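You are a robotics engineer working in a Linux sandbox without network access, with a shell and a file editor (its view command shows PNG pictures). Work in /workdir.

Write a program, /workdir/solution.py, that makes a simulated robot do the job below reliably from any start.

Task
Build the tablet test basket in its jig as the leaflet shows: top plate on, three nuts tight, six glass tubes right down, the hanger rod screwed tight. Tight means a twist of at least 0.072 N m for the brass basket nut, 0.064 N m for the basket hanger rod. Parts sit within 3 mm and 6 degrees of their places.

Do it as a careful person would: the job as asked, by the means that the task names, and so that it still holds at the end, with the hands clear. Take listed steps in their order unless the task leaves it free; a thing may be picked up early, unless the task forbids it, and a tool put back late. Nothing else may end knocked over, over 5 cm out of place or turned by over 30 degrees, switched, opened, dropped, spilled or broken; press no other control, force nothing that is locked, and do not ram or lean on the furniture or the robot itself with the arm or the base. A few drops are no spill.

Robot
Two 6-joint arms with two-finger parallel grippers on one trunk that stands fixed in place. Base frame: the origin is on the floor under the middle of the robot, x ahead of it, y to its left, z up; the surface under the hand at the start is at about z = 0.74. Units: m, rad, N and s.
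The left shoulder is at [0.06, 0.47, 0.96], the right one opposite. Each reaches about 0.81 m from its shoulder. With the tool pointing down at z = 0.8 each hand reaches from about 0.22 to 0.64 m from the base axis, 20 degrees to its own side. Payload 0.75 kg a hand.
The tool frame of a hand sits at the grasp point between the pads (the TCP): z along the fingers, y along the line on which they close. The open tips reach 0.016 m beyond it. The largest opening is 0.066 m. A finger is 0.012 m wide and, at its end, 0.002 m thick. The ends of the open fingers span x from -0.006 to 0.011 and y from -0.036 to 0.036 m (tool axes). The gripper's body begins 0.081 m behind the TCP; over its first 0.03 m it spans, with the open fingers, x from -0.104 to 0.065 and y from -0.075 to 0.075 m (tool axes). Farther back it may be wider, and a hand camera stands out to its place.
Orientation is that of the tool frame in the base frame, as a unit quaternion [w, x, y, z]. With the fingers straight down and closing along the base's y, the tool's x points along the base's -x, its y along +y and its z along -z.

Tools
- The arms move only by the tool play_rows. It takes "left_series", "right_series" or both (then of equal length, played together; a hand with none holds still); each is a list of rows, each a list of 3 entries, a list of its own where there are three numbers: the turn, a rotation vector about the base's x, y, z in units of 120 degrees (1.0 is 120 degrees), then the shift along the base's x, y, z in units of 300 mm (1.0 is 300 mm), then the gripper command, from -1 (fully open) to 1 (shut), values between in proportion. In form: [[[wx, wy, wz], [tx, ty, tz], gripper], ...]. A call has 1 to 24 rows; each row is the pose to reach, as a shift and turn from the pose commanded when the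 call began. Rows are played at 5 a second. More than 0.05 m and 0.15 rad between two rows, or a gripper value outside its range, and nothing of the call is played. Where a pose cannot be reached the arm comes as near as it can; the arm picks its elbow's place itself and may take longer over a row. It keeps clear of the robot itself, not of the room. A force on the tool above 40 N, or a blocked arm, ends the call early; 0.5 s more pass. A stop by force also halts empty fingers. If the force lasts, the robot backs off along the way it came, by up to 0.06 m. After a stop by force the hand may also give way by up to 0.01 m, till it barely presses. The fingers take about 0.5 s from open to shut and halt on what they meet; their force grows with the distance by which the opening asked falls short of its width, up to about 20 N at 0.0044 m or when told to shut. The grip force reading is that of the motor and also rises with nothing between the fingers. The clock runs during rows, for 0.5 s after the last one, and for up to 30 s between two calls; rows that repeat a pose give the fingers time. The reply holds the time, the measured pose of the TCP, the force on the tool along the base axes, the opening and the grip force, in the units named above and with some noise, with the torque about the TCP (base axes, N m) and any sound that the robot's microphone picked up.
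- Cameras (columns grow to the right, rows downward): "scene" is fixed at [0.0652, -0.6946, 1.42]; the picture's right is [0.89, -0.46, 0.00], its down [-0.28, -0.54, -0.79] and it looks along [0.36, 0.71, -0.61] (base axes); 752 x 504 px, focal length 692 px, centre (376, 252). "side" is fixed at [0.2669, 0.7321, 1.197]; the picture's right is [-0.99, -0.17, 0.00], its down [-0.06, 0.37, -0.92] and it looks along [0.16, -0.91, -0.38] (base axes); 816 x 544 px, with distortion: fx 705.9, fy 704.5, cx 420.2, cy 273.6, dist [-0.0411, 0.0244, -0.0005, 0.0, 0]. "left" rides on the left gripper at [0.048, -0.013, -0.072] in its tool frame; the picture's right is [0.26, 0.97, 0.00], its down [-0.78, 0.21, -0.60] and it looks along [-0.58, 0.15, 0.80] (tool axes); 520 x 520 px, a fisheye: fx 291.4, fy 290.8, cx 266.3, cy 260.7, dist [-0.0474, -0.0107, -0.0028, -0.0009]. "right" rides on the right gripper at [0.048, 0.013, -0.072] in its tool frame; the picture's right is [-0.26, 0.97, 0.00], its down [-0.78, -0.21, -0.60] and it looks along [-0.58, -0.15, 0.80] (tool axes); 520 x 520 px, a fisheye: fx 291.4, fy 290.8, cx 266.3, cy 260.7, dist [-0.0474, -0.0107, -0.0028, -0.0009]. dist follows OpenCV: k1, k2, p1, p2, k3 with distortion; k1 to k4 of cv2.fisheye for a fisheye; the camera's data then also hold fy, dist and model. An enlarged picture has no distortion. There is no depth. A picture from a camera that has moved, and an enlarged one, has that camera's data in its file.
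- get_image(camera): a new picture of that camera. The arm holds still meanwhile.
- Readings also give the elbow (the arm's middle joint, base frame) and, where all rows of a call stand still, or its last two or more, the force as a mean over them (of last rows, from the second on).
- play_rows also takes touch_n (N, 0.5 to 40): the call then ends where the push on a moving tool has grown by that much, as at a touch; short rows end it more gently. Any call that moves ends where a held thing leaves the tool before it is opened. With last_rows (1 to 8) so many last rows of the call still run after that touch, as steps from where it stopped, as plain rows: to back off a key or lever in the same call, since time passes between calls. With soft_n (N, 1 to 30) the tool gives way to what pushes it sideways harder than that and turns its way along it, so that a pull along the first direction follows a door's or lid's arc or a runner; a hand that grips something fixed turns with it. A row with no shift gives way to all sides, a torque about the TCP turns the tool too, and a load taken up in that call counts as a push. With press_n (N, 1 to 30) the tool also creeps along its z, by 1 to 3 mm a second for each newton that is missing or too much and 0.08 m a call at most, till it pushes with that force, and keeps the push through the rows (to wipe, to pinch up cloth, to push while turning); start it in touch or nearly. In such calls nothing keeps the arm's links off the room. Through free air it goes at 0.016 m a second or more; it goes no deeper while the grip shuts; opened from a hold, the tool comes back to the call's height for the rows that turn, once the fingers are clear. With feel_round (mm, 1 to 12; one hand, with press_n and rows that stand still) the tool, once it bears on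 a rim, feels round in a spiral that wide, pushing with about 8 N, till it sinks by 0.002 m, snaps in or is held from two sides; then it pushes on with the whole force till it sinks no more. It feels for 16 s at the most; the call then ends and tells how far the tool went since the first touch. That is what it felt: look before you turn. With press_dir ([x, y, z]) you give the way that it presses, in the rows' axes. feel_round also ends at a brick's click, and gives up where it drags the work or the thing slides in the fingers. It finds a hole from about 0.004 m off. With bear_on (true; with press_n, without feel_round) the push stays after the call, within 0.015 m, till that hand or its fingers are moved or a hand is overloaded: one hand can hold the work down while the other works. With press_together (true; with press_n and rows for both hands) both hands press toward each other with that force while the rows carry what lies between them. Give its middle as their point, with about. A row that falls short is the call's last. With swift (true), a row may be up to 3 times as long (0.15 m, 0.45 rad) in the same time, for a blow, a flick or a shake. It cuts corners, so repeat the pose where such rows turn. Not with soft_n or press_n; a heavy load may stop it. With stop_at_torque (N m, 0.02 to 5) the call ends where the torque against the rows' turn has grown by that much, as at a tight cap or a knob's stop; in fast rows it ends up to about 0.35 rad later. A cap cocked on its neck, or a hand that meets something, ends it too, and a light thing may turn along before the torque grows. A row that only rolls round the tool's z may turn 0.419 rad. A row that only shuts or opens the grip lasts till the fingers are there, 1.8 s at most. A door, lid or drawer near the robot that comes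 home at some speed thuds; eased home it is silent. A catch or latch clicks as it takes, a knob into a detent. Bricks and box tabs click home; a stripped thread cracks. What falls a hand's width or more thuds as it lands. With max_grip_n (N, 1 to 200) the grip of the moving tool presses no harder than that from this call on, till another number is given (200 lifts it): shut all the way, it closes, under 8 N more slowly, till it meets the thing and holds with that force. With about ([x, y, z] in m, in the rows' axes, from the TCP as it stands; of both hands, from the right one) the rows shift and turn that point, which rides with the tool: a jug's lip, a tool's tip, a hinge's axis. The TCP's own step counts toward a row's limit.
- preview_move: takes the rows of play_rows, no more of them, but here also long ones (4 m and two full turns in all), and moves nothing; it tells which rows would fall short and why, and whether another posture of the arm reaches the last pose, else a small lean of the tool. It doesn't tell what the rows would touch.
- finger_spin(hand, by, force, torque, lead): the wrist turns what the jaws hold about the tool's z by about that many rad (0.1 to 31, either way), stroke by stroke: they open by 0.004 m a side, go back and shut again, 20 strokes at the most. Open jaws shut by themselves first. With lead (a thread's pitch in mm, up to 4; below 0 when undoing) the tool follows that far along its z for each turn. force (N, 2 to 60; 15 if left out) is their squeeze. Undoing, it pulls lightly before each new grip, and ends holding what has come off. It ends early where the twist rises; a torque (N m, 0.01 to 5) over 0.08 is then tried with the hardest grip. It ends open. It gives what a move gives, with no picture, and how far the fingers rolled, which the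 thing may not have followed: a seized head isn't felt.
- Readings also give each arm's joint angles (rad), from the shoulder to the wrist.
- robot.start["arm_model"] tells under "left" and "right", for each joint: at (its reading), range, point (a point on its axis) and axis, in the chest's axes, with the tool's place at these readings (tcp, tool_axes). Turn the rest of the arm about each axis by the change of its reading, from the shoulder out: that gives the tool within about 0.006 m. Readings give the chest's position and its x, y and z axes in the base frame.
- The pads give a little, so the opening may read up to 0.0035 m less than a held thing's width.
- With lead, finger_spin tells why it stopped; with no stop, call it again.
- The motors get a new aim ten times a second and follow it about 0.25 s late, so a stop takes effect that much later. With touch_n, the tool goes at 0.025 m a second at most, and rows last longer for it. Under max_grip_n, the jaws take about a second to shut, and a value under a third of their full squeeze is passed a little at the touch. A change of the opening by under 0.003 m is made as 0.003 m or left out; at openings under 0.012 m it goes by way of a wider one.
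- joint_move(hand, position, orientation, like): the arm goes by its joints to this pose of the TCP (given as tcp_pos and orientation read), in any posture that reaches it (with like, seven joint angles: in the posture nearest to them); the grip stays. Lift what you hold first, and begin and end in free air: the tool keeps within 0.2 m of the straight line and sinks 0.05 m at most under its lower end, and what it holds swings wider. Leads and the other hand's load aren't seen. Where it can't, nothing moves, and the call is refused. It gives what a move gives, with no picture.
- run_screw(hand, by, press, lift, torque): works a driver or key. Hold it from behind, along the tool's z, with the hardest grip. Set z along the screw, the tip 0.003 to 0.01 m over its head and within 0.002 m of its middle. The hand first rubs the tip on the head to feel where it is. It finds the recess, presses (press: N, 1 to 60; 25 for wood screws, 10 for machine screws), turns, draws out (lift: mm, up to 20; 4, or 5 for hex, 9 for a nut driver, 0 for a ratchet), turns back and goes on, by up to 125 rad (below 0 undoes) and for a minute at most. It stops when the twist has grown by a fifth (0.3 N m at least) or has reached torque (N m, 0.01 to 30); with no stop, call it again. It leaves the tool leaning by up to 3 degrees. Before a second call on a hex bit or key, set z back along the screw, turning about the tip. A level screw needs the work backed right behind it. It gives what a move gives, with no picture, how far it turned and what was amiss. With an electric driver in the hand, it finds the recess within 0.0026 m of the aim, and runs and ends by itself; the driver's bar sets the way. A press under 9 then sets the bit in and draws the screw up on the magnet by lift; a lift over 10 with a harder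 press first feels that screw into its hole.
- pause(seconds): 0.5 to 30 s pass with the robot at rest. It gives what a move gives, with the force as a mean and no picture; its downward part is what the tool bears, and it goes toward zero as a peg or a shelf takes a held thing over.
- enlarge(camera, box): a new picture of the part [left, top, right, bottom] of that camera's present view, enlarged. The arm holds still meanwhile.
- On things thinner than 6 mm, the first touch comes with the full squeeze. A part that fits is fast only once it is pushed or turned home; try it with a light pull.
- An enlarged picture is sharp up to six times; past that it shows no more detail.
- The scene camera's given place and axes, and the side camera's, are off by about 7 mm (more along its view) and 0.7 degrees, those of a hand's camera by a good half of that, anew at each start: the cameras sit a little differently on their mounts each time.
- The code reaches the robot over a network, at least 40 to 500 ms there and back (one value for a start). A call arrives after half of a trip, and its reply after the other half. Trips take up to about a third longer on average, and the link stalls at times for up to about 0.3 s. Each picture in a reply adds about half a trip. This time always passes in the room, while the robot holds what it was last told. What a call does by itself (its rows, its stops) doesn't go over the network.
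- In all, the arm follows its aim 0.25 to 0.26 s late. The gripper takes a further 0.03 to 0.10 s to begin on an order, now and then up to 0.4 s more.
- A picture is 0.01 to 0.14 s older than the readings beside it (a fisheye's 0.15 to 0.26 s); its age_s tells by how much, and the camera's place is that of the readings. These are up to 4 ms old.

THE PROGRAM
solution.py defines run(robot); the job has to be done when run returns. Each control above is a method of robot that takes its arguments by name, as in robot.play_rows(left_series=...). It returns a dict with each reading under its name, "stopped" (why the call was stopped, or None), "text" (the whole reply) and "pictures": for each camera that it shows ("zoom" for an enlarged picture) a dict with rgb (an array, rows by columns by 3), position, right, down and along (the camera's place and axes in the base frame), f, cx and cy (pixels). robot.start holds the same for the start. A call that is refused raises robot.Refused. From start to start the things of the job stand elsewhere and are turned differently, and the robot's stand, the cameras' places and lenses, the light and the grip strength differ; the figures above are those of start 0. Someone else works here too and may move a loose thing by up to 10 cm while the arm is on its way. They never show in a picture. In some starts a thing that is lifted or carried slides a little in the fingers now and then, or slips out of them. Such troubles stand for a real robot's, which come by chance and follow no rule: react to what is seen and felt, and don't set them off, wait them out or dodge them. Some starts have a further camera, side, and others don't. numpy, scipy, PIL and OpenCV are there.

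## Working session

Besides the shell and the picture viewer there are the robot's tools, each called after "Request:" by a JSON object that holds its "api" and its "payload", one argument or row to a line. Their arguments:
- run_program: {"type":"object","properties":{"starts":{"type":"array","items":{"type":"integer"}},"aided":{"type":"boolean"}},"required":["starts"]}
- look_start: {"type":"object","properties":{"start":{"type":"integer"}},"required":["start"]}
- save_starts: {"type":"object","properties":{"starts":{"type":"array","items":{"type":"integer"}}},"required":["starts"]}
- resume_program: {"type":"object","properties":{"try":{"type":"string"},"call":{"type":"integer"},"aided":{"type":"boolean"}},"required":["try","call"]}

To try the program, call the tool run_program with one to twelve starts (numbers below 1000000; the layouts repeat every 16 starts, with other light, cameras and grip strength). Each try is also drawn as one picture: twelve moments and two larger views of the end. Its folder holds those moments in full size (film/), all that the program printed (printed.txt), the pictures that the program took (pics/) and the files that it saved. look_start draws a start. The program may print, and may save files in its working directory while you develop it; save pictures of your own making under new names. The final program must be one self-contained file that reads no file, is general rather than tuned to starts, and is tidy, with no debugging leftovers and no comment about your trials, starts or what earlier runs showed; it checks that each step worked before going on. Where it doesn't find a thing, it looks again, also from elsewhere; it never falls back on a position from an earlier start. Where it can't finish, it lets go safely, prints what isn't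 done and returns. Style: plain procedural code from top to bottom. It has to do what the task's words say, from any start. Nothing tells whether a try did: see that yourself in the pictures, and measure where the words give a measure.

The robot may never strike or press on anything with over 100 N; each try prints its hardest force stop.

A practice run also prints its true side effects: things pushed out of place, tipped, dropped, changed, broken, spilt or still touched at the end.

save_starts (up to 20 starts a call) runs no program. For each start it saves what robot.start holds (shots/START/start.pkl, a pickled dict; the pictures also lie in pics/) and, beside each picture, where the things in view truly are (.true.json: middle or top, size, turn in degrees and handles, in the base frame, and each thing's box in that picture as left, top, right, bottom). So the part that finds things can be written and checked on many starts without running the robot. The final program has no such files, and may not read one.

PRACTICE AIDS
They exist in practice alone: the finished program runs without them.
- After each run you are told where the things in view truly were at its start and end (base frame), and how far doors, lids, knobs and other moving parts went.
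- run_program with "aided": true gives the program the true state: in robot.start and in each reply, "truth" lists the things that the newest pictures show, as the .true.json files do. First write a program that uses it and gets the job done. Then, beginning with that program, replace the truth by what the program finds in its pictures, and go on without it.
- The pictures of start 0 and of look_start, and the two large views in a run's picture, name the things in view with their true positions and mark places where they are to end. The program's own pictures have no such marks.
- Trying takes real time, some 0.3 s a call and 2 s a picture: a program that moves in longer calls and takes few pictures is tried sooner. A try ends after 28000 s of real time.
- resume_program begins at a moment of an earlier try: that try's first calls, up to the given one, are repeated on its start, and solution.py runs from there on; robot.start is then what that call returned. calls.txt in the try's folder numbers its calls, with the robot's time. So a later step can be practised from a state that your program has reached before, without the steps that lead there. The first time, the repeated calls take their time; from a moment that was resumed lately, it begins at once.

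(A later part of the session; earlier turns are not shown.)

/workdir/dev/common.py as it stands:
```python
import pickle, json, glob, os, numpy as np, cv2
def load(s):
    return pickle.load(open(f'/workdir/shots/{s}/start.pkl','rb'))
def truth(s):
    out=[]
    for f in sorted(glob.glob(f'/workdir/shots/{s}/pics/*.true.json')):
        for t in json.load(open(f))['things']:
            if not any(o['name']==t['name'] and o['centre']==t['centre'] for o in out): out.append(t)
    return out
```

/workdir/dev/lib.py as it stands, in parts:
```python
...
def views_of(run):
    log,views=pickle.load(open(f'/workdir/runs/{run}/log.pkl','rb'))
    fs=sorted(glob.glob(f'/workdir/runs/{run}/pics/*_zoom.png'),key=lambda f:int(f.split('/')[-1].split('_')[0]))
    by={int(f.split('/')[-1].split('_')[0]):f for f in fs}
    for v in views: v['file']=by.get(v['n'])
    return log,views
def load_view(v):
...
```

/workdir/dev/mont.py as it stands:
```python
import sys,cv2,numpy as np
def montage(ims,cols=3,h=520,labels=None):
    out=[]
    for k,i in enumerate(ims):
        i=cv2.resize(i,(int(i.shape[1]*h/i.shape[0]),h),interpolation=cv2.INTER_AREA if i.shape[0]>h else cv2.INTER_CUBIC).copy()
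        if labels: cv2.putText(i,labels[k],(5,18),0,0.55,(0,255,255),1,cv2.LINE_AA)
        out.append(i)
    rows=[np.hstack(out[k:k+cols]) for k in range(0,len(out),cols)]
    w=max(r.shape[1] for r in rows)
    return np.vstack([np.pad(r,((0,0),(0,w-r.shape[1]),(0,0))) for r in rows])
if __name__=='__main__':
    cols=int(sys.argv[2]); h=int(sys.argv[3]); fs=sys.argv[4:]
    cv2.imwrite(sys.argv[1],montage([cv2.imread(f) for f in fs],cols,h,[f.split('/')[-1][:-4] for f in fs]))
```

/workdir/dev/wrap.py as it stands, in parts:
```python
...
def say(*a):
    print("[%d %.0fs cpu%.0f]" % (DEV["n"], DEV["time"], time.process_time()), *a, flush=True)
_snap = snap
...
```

Request:
{"api": "run_program", "payload": {
  "starts": [0,1,6,9,10,13]
}}

```text
start 0: the program ran to its end; ended at 93 s after 106 calls; force stops 0; side effects: none; picture: runs/012_start0/film.png
truly, at the start (base frame, m): basket top plate middle [0.372, 0.099, 0.752], turned -99.0 degrees; glass basket tube middle [0.297, -0.075, 0.779], turned -32.0 degrees; glass basket tube middle [0.328, -0.172, 0.779], turned 83.0 degrees; glass basket tube middle [0.548, -0.341, 0.779], turned 119.0 degrees; glass basket tube middle [0.419, -0.103, 0.779], turned -3.0 degrees; glass basket tube middle [0.565, -0.235, 0.752], turned -91.0 degrees; glass basket tube middle [0.482, -0.277, 0.787], turned -90.0 degrees; brass basket nut middle [0.605, 0.151, 0.746], turned 25.0 degrees; brass basket nut middle [0.59, 0.212, 0.746], turned 140.0 degrees; brass basket nut middle [0.586, 0.076, 0.746], turned 34.0 degrees; basket hanger rod middle [0.544, 0.142, 0.79], turned 98.0 degrees; tube draining board middle [0.452, -0.225, 0.751], turned -90.0 degrees; basket frame middle [0.492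, -0.02, 0.788], turned -90.0 degrees; hanger stand middle [0.544, 0.142, 0.753], turned -82.0 degrees
truly, at the end (base frame, m): basket top plate middle [0.372, 0.099, 0.752], turned -99.0 degrees; glass basket tube middle [0.297, -0.075, 0.779], turned -32.0 degrees; glass basket tube middle [0.328, -0.172, 0.779], turned 83.0 degrees; glass basket tube middle [0.548, -0.341, 0.779], turned 119.0 degrees; glass basket tube middle [0.419, -0.103, 0.779], turned -3.0 degrees; glass basket tube middle [0.565, -0.235, 0.752], turned -91.0 degrees; glass basket tube middle [0.482, -0.277, 0.787], turned -90.0 degrees; brass basket nut middle [0.605, 0.151, 0.746], turned 25.0 degrees; brass basket nut middle [0.59, 0.212, 0.746], turned 140.0 degrees; brass basket nut middle [0.586, 0.076, 0.746], turned 34.0 degrees; basket hanger rod middle [0.544, 0.142, 0.79], turned 98.0 degrees; yellow hose plug middle [0.304, 0.451, 0.747], turned 180.0 degrees; white hose plug middle [0.342, 0.477, 0.747], turned 180.0 degrees; blue hose plug middle [0.38, 0.473, 0.747], turned 180.0 degrees; red hose plug middle [0.418, 0.455, 0.747], turned 180.0 degrees; tube draining board middle [0.452, -0.225, 0.751], turned -90.0 degrees
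[11 10s cpu1] left fix 0 [ 0.    0.    3.95 -1.19  0.26  0.  ]
[13 14s cpu2] left fix 1 [ 8.13  5.41  1.98 -0.08 -0.75  0.4 ]
[15 17s cpu2] left fix 2 [ 0.15 -0.32  0.34  0.03  0.06  0.04]
[17 19s cpu2] left fix 3 [0.23 0.68 0.29 0.11 0.07 0.16]
[19 22s cpu2] left fix 4 [ 0.25  0.04 -0.12  0.07 -0.    0.07]
[21 25s cpu2] left fix 5 [-0.12  0.4   0.2   0.03  0.07 -0.03]
[23 28s cpu2] left fix 6 [-0.31  0.11 -0.62 -0.03  0.08 -0.01]
[23 28s cpu2] left True mount [ 47.24 -10.92 -69.1 ] [-2.13  0.16 -0.02  1.46  1.28 -2.3   7.74 -1.79 -0.05 -0.04 -0.03 -0.02 -0.18 -0.06  0.24]
[23 28s cpu2] jig [491.98 -15.41 756.     0.     0.     0.55]
[63 56s cpu4] right fix 0 [  2.4  -23.93 -11.9   -3.44   0.33   0.73]
[65 59s cpu4] right fix 1 [ 1.36 -0.03  1.65  0.07 -0.11  0.03]
[67 62s cpu4] right fix 2 [ 0.15  0.34  0.08  0.07 -0.12  0.  ]
[69 64s cpu4] right fix 3 [ 0.39 -0.93 -0.01 -0.02 -0.13 -0.09]
[71 68s cpu5] right fix 4 [ 0.19  0.38 -0.01  0.08  0.06 -0.01]
[73 70s cpu5] right fix 5 [-0.1   0.55  0.04  0.04  0.11  0.12]
[75 73s cpu5] right fix 6 [ 0.36 -0.01  0.01  0.1   0.04 -0.  ]
[75 73s cpu5] right True mount [ 50.97  11.43 -74.45] [ 0.49  0.14 -0.39  0.24 -2.69  1.99 -6.02 -0.55 -1.19  0.01  0.11  0.02 -0.1   0.38  0.06]
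[75 73s cpu5] jig [491.98 -15.41 756.     0.     0.     0.55]
[106 93s cpu5] SAVED survey
[106 93s cpu5] END

start 1: the program ran to its end; ended at 101 s after 106 calls; force stops 0; side effects: none; picture: runs/012_start1/film.png
truly, at the start (base frame, m): basket top plate middle [0.34, 0.335, 0.752], turned -119.0 degrees; glass basket tube middle [0.389, 0.038, 0.761], turned 162.0 degrees; glass basket tube middle [0.379, -0.08, 0.787], turned -104.0 degrees; glass basket tube middle [0.288, -0.067, 0.779], turned 163.0 degrees; glass basket tube middle [0.345, 0.108, 0.779], turned -164.0 degrees; glass basket tube middle [0.421, -0.081, 0.787], turned -32.0 degrees; glass basket tube middle [0.425, -0.145, 0.787], turned -104.0 degrees; brass basket nut middle [0.369, 0.505, 0.746], turned 93.0 degrees; brass basket nut middle [0.43, 0.333, 0.746], turned 9.0 degrees; brass basket nut middle [0.448, 0.298, 0.746], turned 77.0 degrees; basket hanger rod middle [0.571, 0.336, 0.79], turned 124.0 degrees; tube draining board middle [0.408, -0.087, 0.751], turned -104.0 degrees; basket frame middle [0.442, 0.13, 0.788], turned -90.0 degrees; basket leaflet middle [0.698, 0.03, 0.873], turned -97.0 degrees; hanger stand middle [0.571, 0.336, 0.753], turned -56.0 degrees; red hose plug middle [0.368, 0.605, 0.747], turned 180.0 degrees
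truly, at the end (base frame, m): basket top plate middle [0.34, 0.335, 0.752], turned -119.0 degrees; glass basket tube middle [0.389, 0.038, 0.761], turned 162.0 degrees; glass basket tube middle [0.379, -0.08, 0.787], turned -104.0 degrees; glass basket tube middle [0.288, -0.067, 0.779], turned 163.0 degrees; glass basket tube middle [0.345, 0.108, 0.779], turned -164.0 degrees; glass basket tube middle [0.421, -0.081, 0.787], turned -32.0 degrees; glass basket tube middle [0.425, -0.145, 0.787], turned -104.0 degrees; brass basket nut middle [0.369, 0.505, 0.746], turned 93.0 degrees; brass basket nut middle [0.43, 0.333, 0.746], turned 9.0 degrees; brass basket nut middle [0.448, 0.298, 0.746], turned 77.0 degrees; basket hanger rod middle [0.571, 0.336, 0.79], turned 124.0 degrees; yellow hose plug middle [0.254, 0.601, 0.747], turned 180.0 degrees; red hose plug middle [0.368, 0.605, 0.747], turned 180.0 degrees; blue hose plug middle [0.33, 0.623, 0.747], turned 180.0 degrees; white hose plug middle [0.292, 0.627, 0.747], turned 180.0 degrees; hanger stand middle [0.571, 0.336, 0.753], turned -56.0 degrees
[11 12s cpu1] left fix 0 [  0.     0.   -11.14  -0.33   3.04   0.01]
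[13 15s cpu2] left fix 1 [ 0.4  -1.38  1.07 -0.23  0.14 -0.08]
[15 19s cpu2] left fix 2 [-0.14 -0.31  0.35 -0.02  0.02 -0.07]
[17 21s cpu2] left fix 3 [0.26 0.36 0.37 0.09 0.05 0.02]
[19 25s cpu2] left fix 4 [-0.17 -0.4  -0.01  0.04 -0.03 -0.02]
[21 28s cpu2] left fix 5 [ 0.21  0.13  0.04 -0.04 -0.04 -0.1 ]
[23 31s cpu3] left fix 6 [-0.11 -0.07 -0.55 -0.08  0.02  0.08]
[23 31s cpu3] left True mount [ 44.44 -17.63 -71.8 ] [  0.4    0.09  -0.24   3.47  -0.71  -0.91 -25.18  -3.59  -1.83   0.02   0.05  -0.01  -0.11   0.06   0.04]
[23 31s cpu3] jig [451.71 139.89 756.     0.     0.     0.98]
[63 60s cpu4] right fix 0 [ -2.19 -25.95 -11.46  -2.43  -0.36  -1.07]
[65 65s cpu4] right fix 1 [-1.33  1.23 -0.38  0.    0.1   0.16]
[67 68s cpu5] right fix 2 [-0.86  0.08 -0.79 -0.07  0.19  0.12]
[69 70s cpu5] right fix 3 [ 0.55 -0.22  0.94  0.16 -0.14 -0.24]
[71 74s cpu5] right fix 4 [ 0.08  0.05 -0.41 -0.07  0.14  0.04]
[73 77s cpu5] right fix 5 [-0.43 -0.61 -0.47 -0.08  0.15  0.19]
[75 80s cpu5] right fix 6 [-0.34 -0.38 -0.54  0.05  0.04 -0.09]
[75 80s cpu5] right True mount [ 50.84   9.97 -73.04] [ 0.45 -0.14  0.19  1.43 -2.32 -0.44 12.12  2.31 -0.26  0.01  0.07 -0.   -0.03  0.18  0.37]
[75 80s cpu5] jig [451.71 139.89 756.     0.     0.     0.98]
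[106 101s cpu6] SAVED survey
[106 101s cpu6] END

start 6: the program ran to its end; ended at 108 s after 109 calls; force stops 0; side effects: none; picture: runs/012_start6/film.png
truly, at the start (base frame, m): basket top plate middle [0.366, 0.324, 0.752], turned 20.0 degrees; glass basket tube middle [0.422, 0.027, 0.787], turned -90.0 degrees; glass basket tube middle [0.373, 0.03, 0.779], turned 109.0 degrees; glass basket tube middle [0.359, -0.049, 0.779], turned -62.0 degrees; glass basket tube middle [0.566, 0.075, 0.779], turned 123.0 degrees; glass basket tube middle [0.482, -0.025, 0.787], turned -90.0 degrees; glass basket tube middle [0.619, -0.065, 0.779], turned 64.0 degrees; brass basket nut middle [0.457, 0.351, 0.746], turned 160.0 degrees; brass basket nut middle [0.612, 0.288, 0.746], turned 122.0 degrees; brass basket nut middle [0.544, 0.267, 0.746], turned 113.0 degrees; basket hanger rod middle [0.549, 0.348, 0.79], turned 89.0 degrees; tube draining board middle [0.452, -0.025, 0.751], turned -90.0 degrees; basket frame middle [0.492, 0.18, 0.788], turned -90.0 degrees; hanger stand middle [0.549, 0.348, 0.753], turned -91.0 degrees; red hose plug middle [0.418, 0.655, 0.747], turned -180.0 degrees; yellow hose plug middle [0.304, 0.651, 0.747], turned -180.0 degrees
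truly, at the end (base frame, m): basket top plate middle [0.366, 0.324, 0.752], turned 20.0 degrees; glass basket tube middle [0.422, 0.027, 0.787], turned -90.0 degrees; glass basket tube middle [0.373, 0.03, 0.779], turned 109.0 degrees; glass basket tube middle [0.359, -0.049, 0.779], turned -62.0 degrees; glass basket tube middle [0.566, 0.075, 0.779], turned 123.0 degrees; glass basket tube middle [0.482, -0.025, 0.787], turned -90.0 degrees; glass basket tube middle [0.619, -0.065, 0.779], turned 64.0 degrees; brass basket nut middle [0.457, 0.351, 0.746], turned 160.0 degrees; brass basket nut middle [0.612, 0.288, 0.746], turned 122.0 degrees; brass basket nut middle [0.544, 0.267, 0.746], turned 113.0 degrees; basket hanger rod middle [0.549, 0.348, 0.79], turned 89.0 degrees; yellow hose plug middle [0.304, 0.651, 0.747], turned -180.0 degrees; hanger stand middle [0.549, 0.348, 0.753], turned -91.0 degrees; white hose plug middle [0.342, 0.677, 0.747], turned -180.0 degrees; red hose plug middle [0.418, 0.655, 0.747], turned -180.0 degrees; blue hose plug middle [0.38, 0.673, 0.747], turned -180.0 degrees
[11 12s cpu1] left fix 0 [ 0.    0.   -4.05  1.42  0.65 -0.01]
[13 16s cpu2] left fix 1 [ 3.02  1.32  2.9  -0.28 -0.47  0.29]
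[15 19s cpu2] left fix 2 [ 0.58 -0.36  0.31  0.04 -0.21 -0.  ]
[17 21s cpu2] left fix 3 [ 0.29  0.93  0.32  0.23 -0.11  0.13]
[19 25s cpu2] left fix 4 [0.02 0.13 0.4  0.05 0.09 0.05]
[21 28s cpu2] left fix 5 [ 0.32 -0.24  0.41 -0.09  0.11 -0.06]
[23 31s cpu2] left fix 6 [ 0.1   0.55  0.11 -0.03 -0.04  0.08]
[23 31s cpu3] left True mount [ 48.35 -10.93 -70.92] [-0.79 -0.2   0.19  1.07 -1.14 -1.62 -2.82 10.03 -0.9   0.25  0.17 -0.02 -0.45  0.18  0.15]
[23 31s cpu3] jig [496.85 183.92 756.     0.     0.     0.38]
[68 69s cpu6] right fix 0 [ -2.03 -24.51 -11.8   -1.36   1.44  -1.92]
[70 72s cpu6] right fix 1 [0.5  1.13 1.39 0.25 0.   0.13]
[72 76s cpu6] right fix 2 [-0.59 -0.73 -1.01 -0.15 -0.03  0.1 ]
[74 79s cpu7] right fix 3 [-0.27  0.26 -0.05 -0.02  0.09  0.05]
[76 82s cpu7] right fix 4 [-0.79  0.43  0.62  0.09  0.17  0.21]
[78 85s cpu7] right fix 5 [-0.14 -0.09 -0.2  -0.01  0.13  0.06]
[78 85s cpu7] right True mount [ 49.48  14.39 -75.07] [ 0.83  0.16 -0.28 -1.28 -1.95 -0.28  2.1   1.54 -1.13 -0.11  0.23 -0.   -0.09  0.22 -0.07]
[78 85s cpu7] jig [496.85 183.92 756.     0.     0.     0.38]
[109 108s cpu8] SAVED survey
[109 108s cpu8] END

start 9: the program ran to its end; ended at 150 s after 106 calls; force stops 0; side effects: none; picture: runs/012_start9/film.png
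truly, at the start (base frame, m): basket top plate middle [0.351, 0.133, 0.752], turned -136.0 degrees; glass basket tube middle [0.493, -0.178, 0.787], turned -1.0 degrees; glass basket tube middle [0.476, -0.216, 0.787], turned -93.0 degrees; glass basket tube middle [0.371, -0.205, 0.779], turned 48.0 degrees; glass basket tube middle [0.485, -0.113, 0.757], turned 87.0 degrees; glass basket tube middle [0.555, -0.227, 0.787], turned 144.0 degrees; glass basket tube middle [0.533, -0.271, 0.787], turned -93.0 degrees; brass basket nut middle [0.48, 0.331, 0.746], turned 111.0 degrees; brass basket nut middle [0.61, 0.14, 0.746], turned 87.0 degrees; brass basket nut middle [0.593, 0.095, 0.746], turned -17.0 degrees; basket hanger rod middle [0.589, 0.244, 0.79], turned 83.0 degrees; basket frame middle [0.492, 0.03, 0.788], turned -90.0 degrees; tube draining board middle [0.506, -0.218, 0.751], turned -93.0 degrees; hanger stand middle [0.589, 0.244, 0.753], turned -97.0 degrees
truly, at the end (base frame, m): basket top plate middle [0.351, 0.133, 0.752], turned -136.0 degrees; glass basket tube middle [0.493, -0.178, 0.787], turned -1.0 degrees; glass basket tube middle [0.476, -0.216, 0.787], turned -93.0 degrees; glass basket tube middle [0.371, -0.205, 0.779], turned 48.0 degrees; glass basket tube middle [0.485, -0.113, 0.757], turned 87.0 degrees; glass basket tube middle [0.555, -0.227, 0.787], turned 144.0 degrees; glass basket tube middle [0.533, -0.271, 0.787], turned -93.0 degrees; brass basket nut middle [0.48, 0.331, 0.746], turned 111.0 degrees; brass basket nut middle [0.61, 0.14, 0.746], turned 87.0 degrees; brass basket nut middle [0.593, 0.095, 0.746], turned -17.0 degrees; basket hanger rod middle [0.589, 0.244, 0.79], turned 83.0 degrees;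 yellow hose plug middle [0.304, 0.501, 0.747], turned 180.0 degrees; white hose plug middle [0.342, 0.527, 0.747], turned 180.0 degrees; blue hose plug middle [0.38, 0.523, 0.747], turned 180.0 degrees; red hose plug middle [0.418, 0.505, 0.747], turned 180.0 degrees; tube draining board middle [0.506, -0.218, 0.751], turned -93.0 degrees
[11 14s cpu1] left fix 0 [ 0.    0.   -8.81  3.42 -0.55  0.02]
[13 19s cpu2] left fix 1 [ 9.14  5.99  5.33 -0.32 -0.95  0.38]
[15 23s cpu2] left fix 2 [ 0.67 -0.2  -1.01 -0.01 -0.23  0.01]
[17 26s cpu2] left fix 3 [ 0.74  0.42  0.15  0.11 -0.24  0.05]
[19 31s cpu2] left fix 4 [ 0.15 -0.1   0.23 -0.06 -0.01 -0.01]
[21 34s cpu2] left fix 5 [ 0.48 -0.29  0.47  0.08  0.24 -0.18]
[23 38s cpu2] left fix 6 [ 1.51 -0.16  0.68 -0.12 -0.03  0.09]
[23 38s cpu2] left True mount [ 49.79 -12.77 -75.2 ] [-3.24  0.   -0.43 -0.09 -1.33 -4.05 18.35 32.11 -0.77  0.39  0.09 -0.03 -0.2  -0.14 -0.31]
[23 38s cpu2] jig [498.18  29.8  756.     0.     0.     0.06]
[63 86s cpu4] right fix 0 [ -3.82 -21.44 -12.89  -1.33   1.5   -1.46]
[65 92s cpu4] right fix 1 [-2.77  2.37  0.39 -0.07  0.13  0.2 ]
[67 96s cpu4] right fix 2 [ 0.28  0.45  0.35  0.03 -0.04 -0.03]
[69 99s cpu5] right fix 3 [-0.54  0.08  0.35 -0.01  0.13  0.06]
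[71 104s cpu5] right fix 4 [-0.31 -0.15 -0.5   0.07  0.09 -0.01]
[73 108s cpu5] right fix 5 [ 0.36 -0.41 -0.31 -0.05 -0.01  0.05]
[75 112s cpu5] right fix 6 [-0.24  0.03 -0.17  0.01 -0.08  0.04]
[75 112s cpu5] right True mount [ 52.79  15.77 -75.28] [-0.16  0.41 -0.58 -0.37 -1.92 -1.06 -3.46  2.2   0.22  0.04 -0.11 -0.01 -0.21  0.    0.36]
[75 112s cpu5] jig [498.18  29.8  756.     0.     0.     0.06]
[106 149s cpu6] SAVED survey
[106 149s cpu6] END

start 10: the program ran to its end; ended at 122 s after 106 calls; force stops 0; side effects: none; picture: runs/012_start10/film.png
truly, at the start (base frame, m): basket top plate middle [0.379, 0.348, 0.752], turned 85.0 degrees; glass basket tube middle [0.299, 0.038, 0.779], turned 110.0 degrees; glass basket tube middle [0.436, -0.062, 0.787], turned -85.0 degrees; glass basket tube middle [0.447, -0.203, 0.779], turned -131.0 degrees; glass basket tube middle [0.531, 0.076, 0.753], turned -180.0 degrees; glass basket tube middle [0.496, -0.056, 0.787], turned -85.0 degrees; glass basket tube middle [0.46, -0.139, 0.787], turned 19.0 degrees; brass basket nut middle [0.507, 0.458, 0.746], turned -59.0 degrees; brass basket nut middle [0.436, 0.251, 0.746], turned 58.0 degrees; brass basket nut middle [0.544, 0.226, 0.746], turned -59.0 degrees; basket hanger rod middle [0.525, 0.336, 0.79], turned 94.0 degrees; basket frame middle [0.442, 0.13, 0.788], turned -90.0 degrees; tube draining board middle [0.466, -0.059, 0.751], turned -85.0 degrees; hanger stand middle [0.525, 0.336, 0.753], turned -86.0 degrees; basket leaflet middle [0.689, 0.255, 0.873], turned -93.0 degrees
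truly, at the end (base frame, m): basket top plate middle [0.379, 0.348, 0.752], turned 85.0 degrees; glass basket tube middle [0.299, 0.038, 0.779], turned 110.0 degrees; glass basket tube middle [0.436, -0.062, 0.787], turned -85.0 degrees; glass basket tube middle [0.447, -0.203, 0.779], turned -131.0 degrees; glass basket tube middle [0.531, 0.076, 0.753], turned -180.0 degrees; glass basket tube middle [0.496, -0.056, 0.787], turned -85.0 degrees; glass basket tube middle [0.46, -0.139, 0.787], turned 19.0 degrees; brass basket nut middle [0.507, 0.458, 0.746], turned -59.0 degrees; brass basket nut middle [0.436, 0.251, 0.746], turned 58.0 degrees; brass basket nut middle [0.544, 0.226, 0.746], turned -59.0 degrees; basket hanger rod middle [0.525, 0.336, 0.79], turned 94.0 degrees; yellow hose plug middle [0.254, 0.601, 0.747], turned -180.0 degrees; red hose plug middle [0.368, 0.605, 0.747], turned -180.0 degrees; blue hose plug middle [0.33, 0.623, 0.747], turned -180.0 degrees; white hose plug middle [0.292, 0.627, 0.747], turned -180.0 degrees; hanger stand middle [0.525, 0.336, 0.753], turned -86.0 degrees
[11 12s cpu1] left fix 0 [ 0.    0.   -5.98 -0.61  1.84  0.01]
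[13 16s cpu1] left fix 1 [-2.52 -5.05 -2.1  -0.17  0.84 -0.49]
[15 20s cpu2] left fix 2 [ 0.25 -0.06  0.42 -0.06 -0.06 -0.04]
[17 23s cpu2] left fix 3 [-0.7  -0.97 -0.07 -0.01  0.24 -0.25]
[19 27s cpu2] left fix 4 [ 0.27  0.1  -0.09 -0.13 -0.08 -0.06]
[21 31s cpu2] left fix 5 [ 0.03  0.04 -0.23  0.03  0.08 -0.09]
[23 34s cpu2] left fix 6 [-0.44 -0.2  -0.29 -0.16  0.11 -0.03]
[23 34s cpu2] left True mount [ 51.29 -17.44 -74.59] [  2.62   0.06  -0.04   1.5   -0.72   2.04 -26.9  -12.19  -0.52   0.06   0.05   0.02  -0.34  -0.17   0.43]
[23 34s cpu2] jig [447.05 134.1  756.     0.     0.     0.5 ]
[63 71s cpu4] right fix 0 [  3.09 -32.57 -15.3   -0.08   3.96  -5.41]
[65 76s cpu4] right fix 1 [-7.55  6.92  4.48  0.15  1.8  -0.54]
[67 80s cpu4] right fix 2 [ 0.42  0.68  0.62  0.23 -0.03 -0.05]
[69 83s cpu4] right fix 3 [-0.56  0.32 -0.09  0.09  0.02  0.03]
[71 87s cpu4] right fix 4 [-0.44  0.   -0.38  0.06  0.11  0.04]
[73 90s cpu5] right fix 5 [-0.17  0.31 -0.02  0.21  0.21  0.04]
[75 94s cpu5] right fix 6 [ 0.28  0.19 -0.55 -0.02  0.11 -0.01]
[75 94s cpu5] right True mount [ 46.11  16.59 -78.84] [ 1.3   0.36 -0.16 -3.17 -2.84 -2.59  0.35  3.58 -1.01  0.06  0.15 -0.02 -0.34  0.5   0.22]
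[75 94s cpu5] jig [447.05 134.1  756.     0.     0.     0.5 ]
[106 122s cpu5] SAVED survey
[106 122s cpu5] END

start 13: the program ran to its end; ended at 151 s after 108 calls; force stops 0; side effects: none; picture: runs/012_start13/film.png
truly, at the start (base frame, m): basket top plate middle [0.358, 0.072, 0.752], turned -173.0 degrees; glass basket tube middle [0.307, -0.029, 0.779], turned 26.0 degrees; glass basket tube middle [0.348, -0.1, 0.779], turned -154.0 degrees; glass basket tube middle [0.595, -0.329, 0.787], turned 58.0 degrees; glass basket tube middle [0.567, -0.122, 0.779], turned 103.0 degrees; glass basket tube middle [0.583, -0.257, 0.787], turned -37.0 degrees; glass basket tube middle [0.63, -0.295, 0.787], turned -65.0 degrees; brass basket nut middle [0.491, 0.299, 0.746], turned 138.0 degrees; brass basket nut middle [0.393, 0.177, 0.746], turned -98.0 degrees; brass basket nut middle [0.444, 0.097, 0.746], turned 168.0 degrees; basket hanger rod middle [0.582, 0.147, 0.79], turned 69.0 degrees; basket frame middle [0.492, -0.02, 0.788], turned -90.0 degrees; hanger stand middle [0.582, 0.147, 0.753], turned -111.0 degrees
truly, at the end (base frame, m): basket top plate middle [0.358, 0.072, 0.752], turned -173.0 degrees; glass basket tube middle [0.307, -0.029, 0.779], turned 26.0 degrees; glass basket tube middle [0.348, -0.1, 0.779], turned -154.0 degrees; glass basket tube middle [0.595, -0.329, 0.787], turned 58.0 degrees; glass basket tube middle [0.567, -0.122, 0.779], turned 103.0 degrees; glass basket tube middle [0.583, -0.257, 0.787], turned -37.0 degrees; glass basket tube middle [0.63, -0.295, 0.787], turned -65.0 degrees; brass basket nut middle [0.491, 0.299, 0.746], turned 138.0 degrees; brass basket nut middle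 [0.393, 0.177, 0.746], turned -98.0 degrees; brass basket nut middle [0.444, 0.097, 0.746], turned 168.0 degrees; basket hanger rod middle [0.582, 0.147, 0.79], turned 69.0 degrees; yellow hose plug middle [0.304, 0.451, 0.747], turned 180.0 degrees; white hose plug middle [0.342, 0.477, 0.747], turned 180.0 degrees; blue hose plug middle [0.38, 0.473, 0.747], turned 180.0 degrees; red hose plug middle [0.418, 0.455, 0.747], turned 180.0 degrees; tube draining board middle [0.58, -0.261, 0.751], turned -65.0 degrees
[13 14s cpu3] left fix 0 [ 0.    0.   25.55 -3.19 -2.34 -0.07]
[15 22s cpu3] left fix 1 [-2.41  0.22 -3.58  0.15  0.36  0.17]
[17 26s cpu3] left fix 2 [-0.54 -1.19  0.52 -0.09  0.14 -0.03]
[19 29s cpu3] left fix 3 [ 0.41  0.17  0.76  0.19  0.19 -0.13]
[21 33s cpu3] left fix 4 [ 0.8  -1.32 -0.25 -0.07 -0.04  0.06]
[23 37s cpu4] left fix 5 [-0.1  -0.09 -0.08  0.02  0.07 -0.02]
[25 41s cpu4] left fix 6 [-0.09 -0.26 -0.45 -0.08 -0.05 -0.01]
[25 41s cpu4] left True mount [ 48.33 -17.58 -76.49] [  0.56   0.22  -0.36  -1.57   3.68   2.01  12.92 -22.26  -1.29  -0.01  -0.03   0.02  -0.13  -0.46   0.41]
[25 41s cpu4] jig [476.5  -25.69 756.     0.     0.    -0.54]
[65 89s cpu5] right fix 0 [ 9.92 12.46  3.63  2.15  0.95 -0.89]
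[67 94s cpu6] right fix 1 [-1.4   0.8  -0.53 -0.    0.14  0.03]
[69 99s cpu6] right fix 2 [-0.15  0.57 -0.15  0.04 -0.03  0.04]
[71 101s cpu6] right fix 3 [ 0.06 -0.16 -0.09  0.01 -0.01  0.01]
[73 106s cpu6] right fix 4 [ 0.34  0.48 -0.44  0.1   0.05  0.12]
[75 110s cpu6] right fix 5 [ 0.1  -0.03  0.1   0.04 -0.06  0.09]
[77 114s cpu7] right fix 6 [ 0.23  0.06  0.1  -0.   -0.05 -0.03]
[77 114s cpu7] right True mount [ 53.92  14.86 -71.16] [ -0.22   0.07   0.34  -1.51   0.95  -0.94 -15.07   0.14   1.24  -0.02   0.    -0.01   0.03  -0.14   0.42]
[77 114s cpu7] jig [476.5  -25.69 756.     0.     0.    -0.54]
[108 151s cpu7] SAVED survey
[108 151s cpu7] END
```

```bash
cd /workdir/dev; sed -i 's|    print("\[%d %.0fs cpu%.0f\]" % (DEV\["n"\], DEV\["time"\], time.process_time()), \*a, flush=True)|    print("[%d %.0fs cpu%.0f]" % (DEV["n"], DEV["time"], time.process_time()), *a, file=open("dev.txt", "a"))|' wrap.py; grep -n dev.txt wrap.py; cat > o2.py <<'E'
exec(open('lib.py').read())
log,views=views_of(sys.argv[1]); vs=[v for v in views if v['tag']=='survey' and v['hand']==sys.argv[2]]
print([ (round(v['focal'][0]),v['n']) for v in vs[:4]])
ims=[cv2.imread(v['file']) for v in vs[:4]+vs[4:8]+vs[16:20]]
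cv2.imwrite('m.png',montage(ims,4,500))
E
python3 o2.py 012_start9 right
```

```text
22:    print("[%d %.0fs cpu%.0f]" % (DEV["n"], DEV["time"], time.process_time()), *a, file=open("dev.txt", "a"))
[(121, 77), (240, 78), (234, 79), (680, 80)][ WARN:0@0.582] global loadsave.cpp:275 findDecoder imread_(''): can't open/read file: check file path/integrity
[ WARN:0@0.582] global loadsave.cpp:275 findDecoder imread_(''): can't open/read file: check file path/integrity
[ WARN:0@0.582] global loadsave.cpp:275 findDecoder imread_(''): can't open/read file: check file path/integrity
[ WARN:0@0.592] global loadsave.cpp:275 findDecoder imread_(''): can't open/read file: check file path/integrity
[ WARN:0@0.592] global loadsave.cpp:275 findDecoder imread_(''): can't open/read file: check file path/integrity
[ WARN:0@0.622] global loadsave.cpp:275 findDecoder imread_(''): can't open/read file: check file path/integrity
Traceback (most recent call last):
  File "/workdir/dev/o2.py", line 5, in <module>
    cv2.imwrite('m.png',montage(ims,4,500))
                        ~~~~~~~^^^^^^^^^^^
  File "/workdir/dev/mont.py", line 5, in montage
    i=cv2.resize(i,(int(i.shape[1]*h/i.shape[0]),h),interpolation=cv2.INTER_AREA if i.shape[0]>h else cv2.INTER_CUBIC).copy()
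                        ^^^^^^^
AttributeError: 'NoneType' object has no attribute 'shape'
```

View /workdir/dev/m.png

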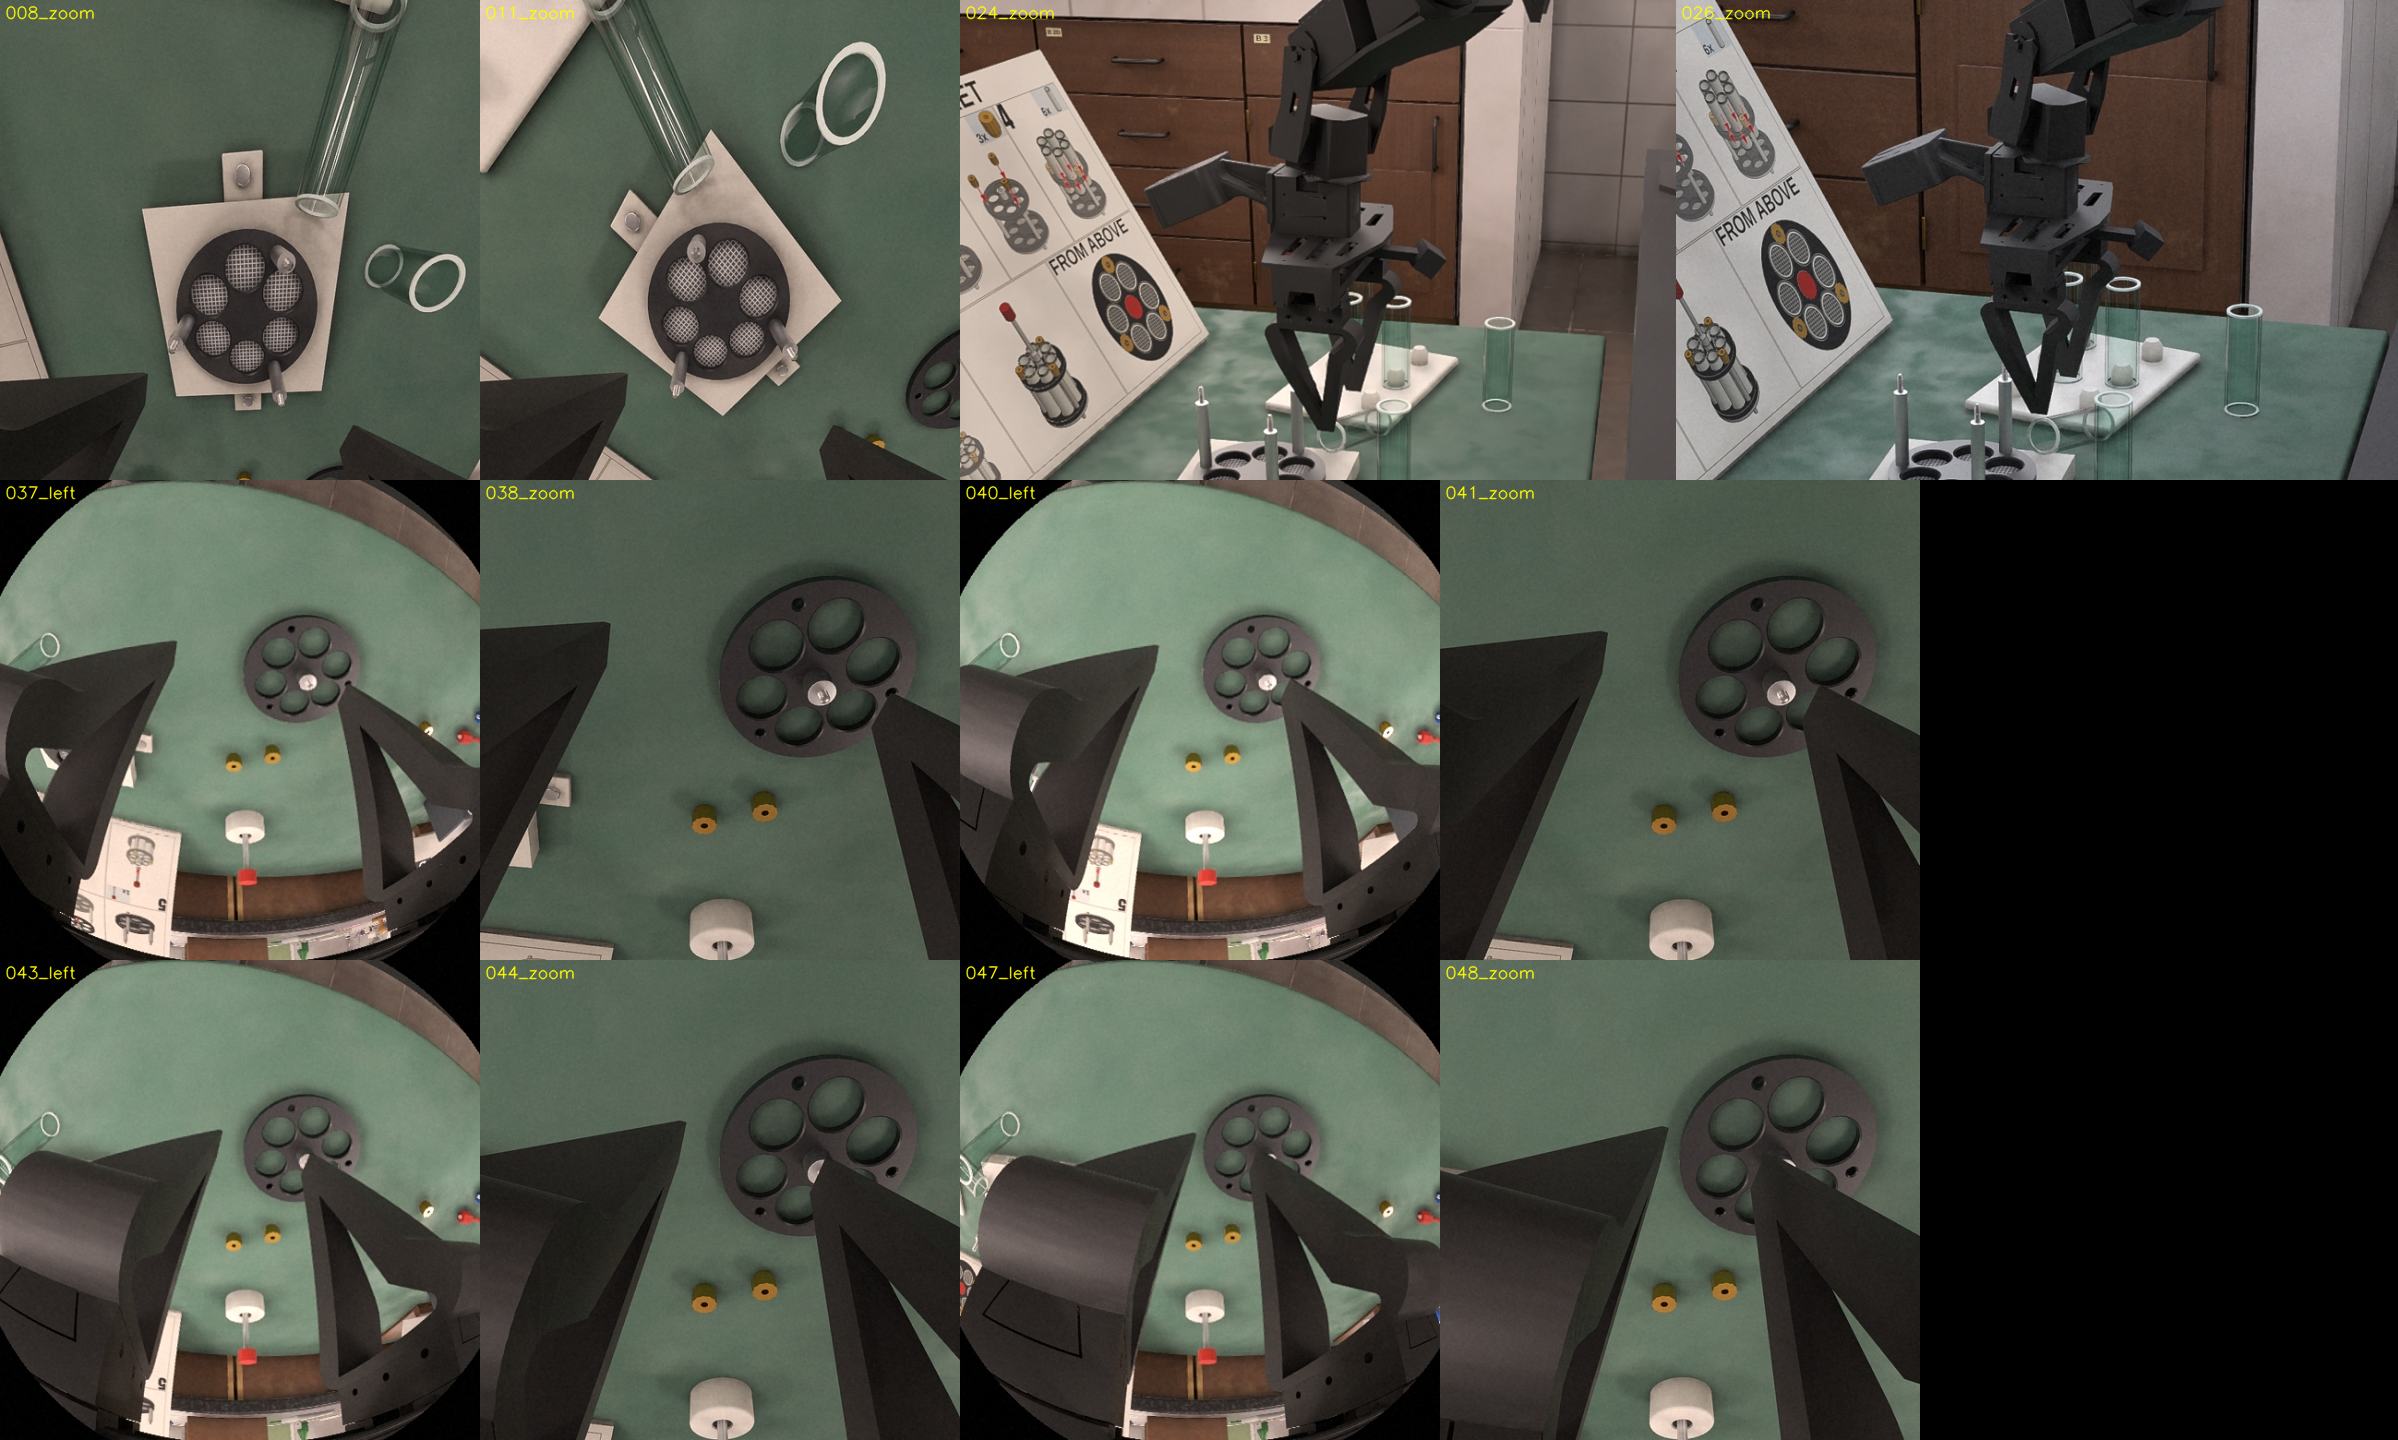

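```bash
cd /workdir; ls runs/012_start9/pics/*.png | xargs -n1 basename | tr '\n' ' '; du -sh runs/012_start9; df -h /workdir | tail -1
```

```text
000_left.png 000_right.png 000_scene.png 000_side.png 006_zoom.png 008_zoom.png 011_zoom.png 012_zoom.png 013_zoom.png 016_zoom.png 018_zoom.png 021_zoom.png 023_zoom.png 026_zoom.png 029_zoom.png 031_zoom.png 033_zoom.png 034_zoom.png 035_zoom.png 038_zoom.png 039_zoom.png 040_zoom.png 041_zoom.png 044_zoom.png 045_zoom.png 046_zoom.png 047_zoom.png 050_zoom.png 051_zoom.png 052_zoom.png 053_zoom.png 056_zoom.png 057_zoom.png 058_zoom.png 059_zoom.png 062_zoom.png 063_zoom.png 064_zoom.png 065_zoom.png 071_zoom.png 073_zoom.png 075_zoom.png 077_zoom.png 078_zoom.png 081_zoom.png 083_zoom.png 086_zoom.png 088_zoom.png 091_zoom.png 093_zoom.png 096_zoom.png 097_zoom.png 098_zoom.png 099_zoom.png 101_zoom.png 103_zoom.png 104_zoom.png 105_zoom.png 107_zoom.png 108_zoom.png 109_zoom.png 111_zoom.png 113_zoom.png 114_zoom.png 115_zoom.png 116_zoom.png 119_zoom.png 120_zoom.png 121_zoom.png 122_zoom.png 124_zoom.png 125_zoom.png 126_zoom.png 127_zoom.png 31M	runs/012_start9
/dev/vda        252G  2.2G   80G   3% /
```

```bash
cd /workdir/dev; python3 - <<'E'
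s=open('lib.py').read()
s=s.replace("""    by={int(f.split('/')[-1].split('_')[0]):f for f in fs}
    for v in views: v['file']=by.get(v['n'])
""","""    for v,f in zip(views[::-1],fs[::-1]): v['file']=f
""")
open('lib.py','w').write(s)
E
python3 o2.py 012_start9 right; grep -c . ../runs/012_start9/calls.txt; sed -n 1,14p ../runs/012_start9/calls.txt
```

```text
[(121, 77), (240, 78), (234, 79), (680, 80)]
106
1 1.8 s joint_move
2 3.7 s joint_move
3 7.7 s play_rows
4 9.2 s play_rows
5 9.6 s enlarge
6 11.4 s play_rows
7 11.9 s enlarge
8 13.7 s play_rows
9 14.1 s enlarge
10 14.8 s enlarge
11 15.5 s enlarge
12 19.0 s play_rows
13 19.4 s enlarge
14 22.9 s play_rows
```

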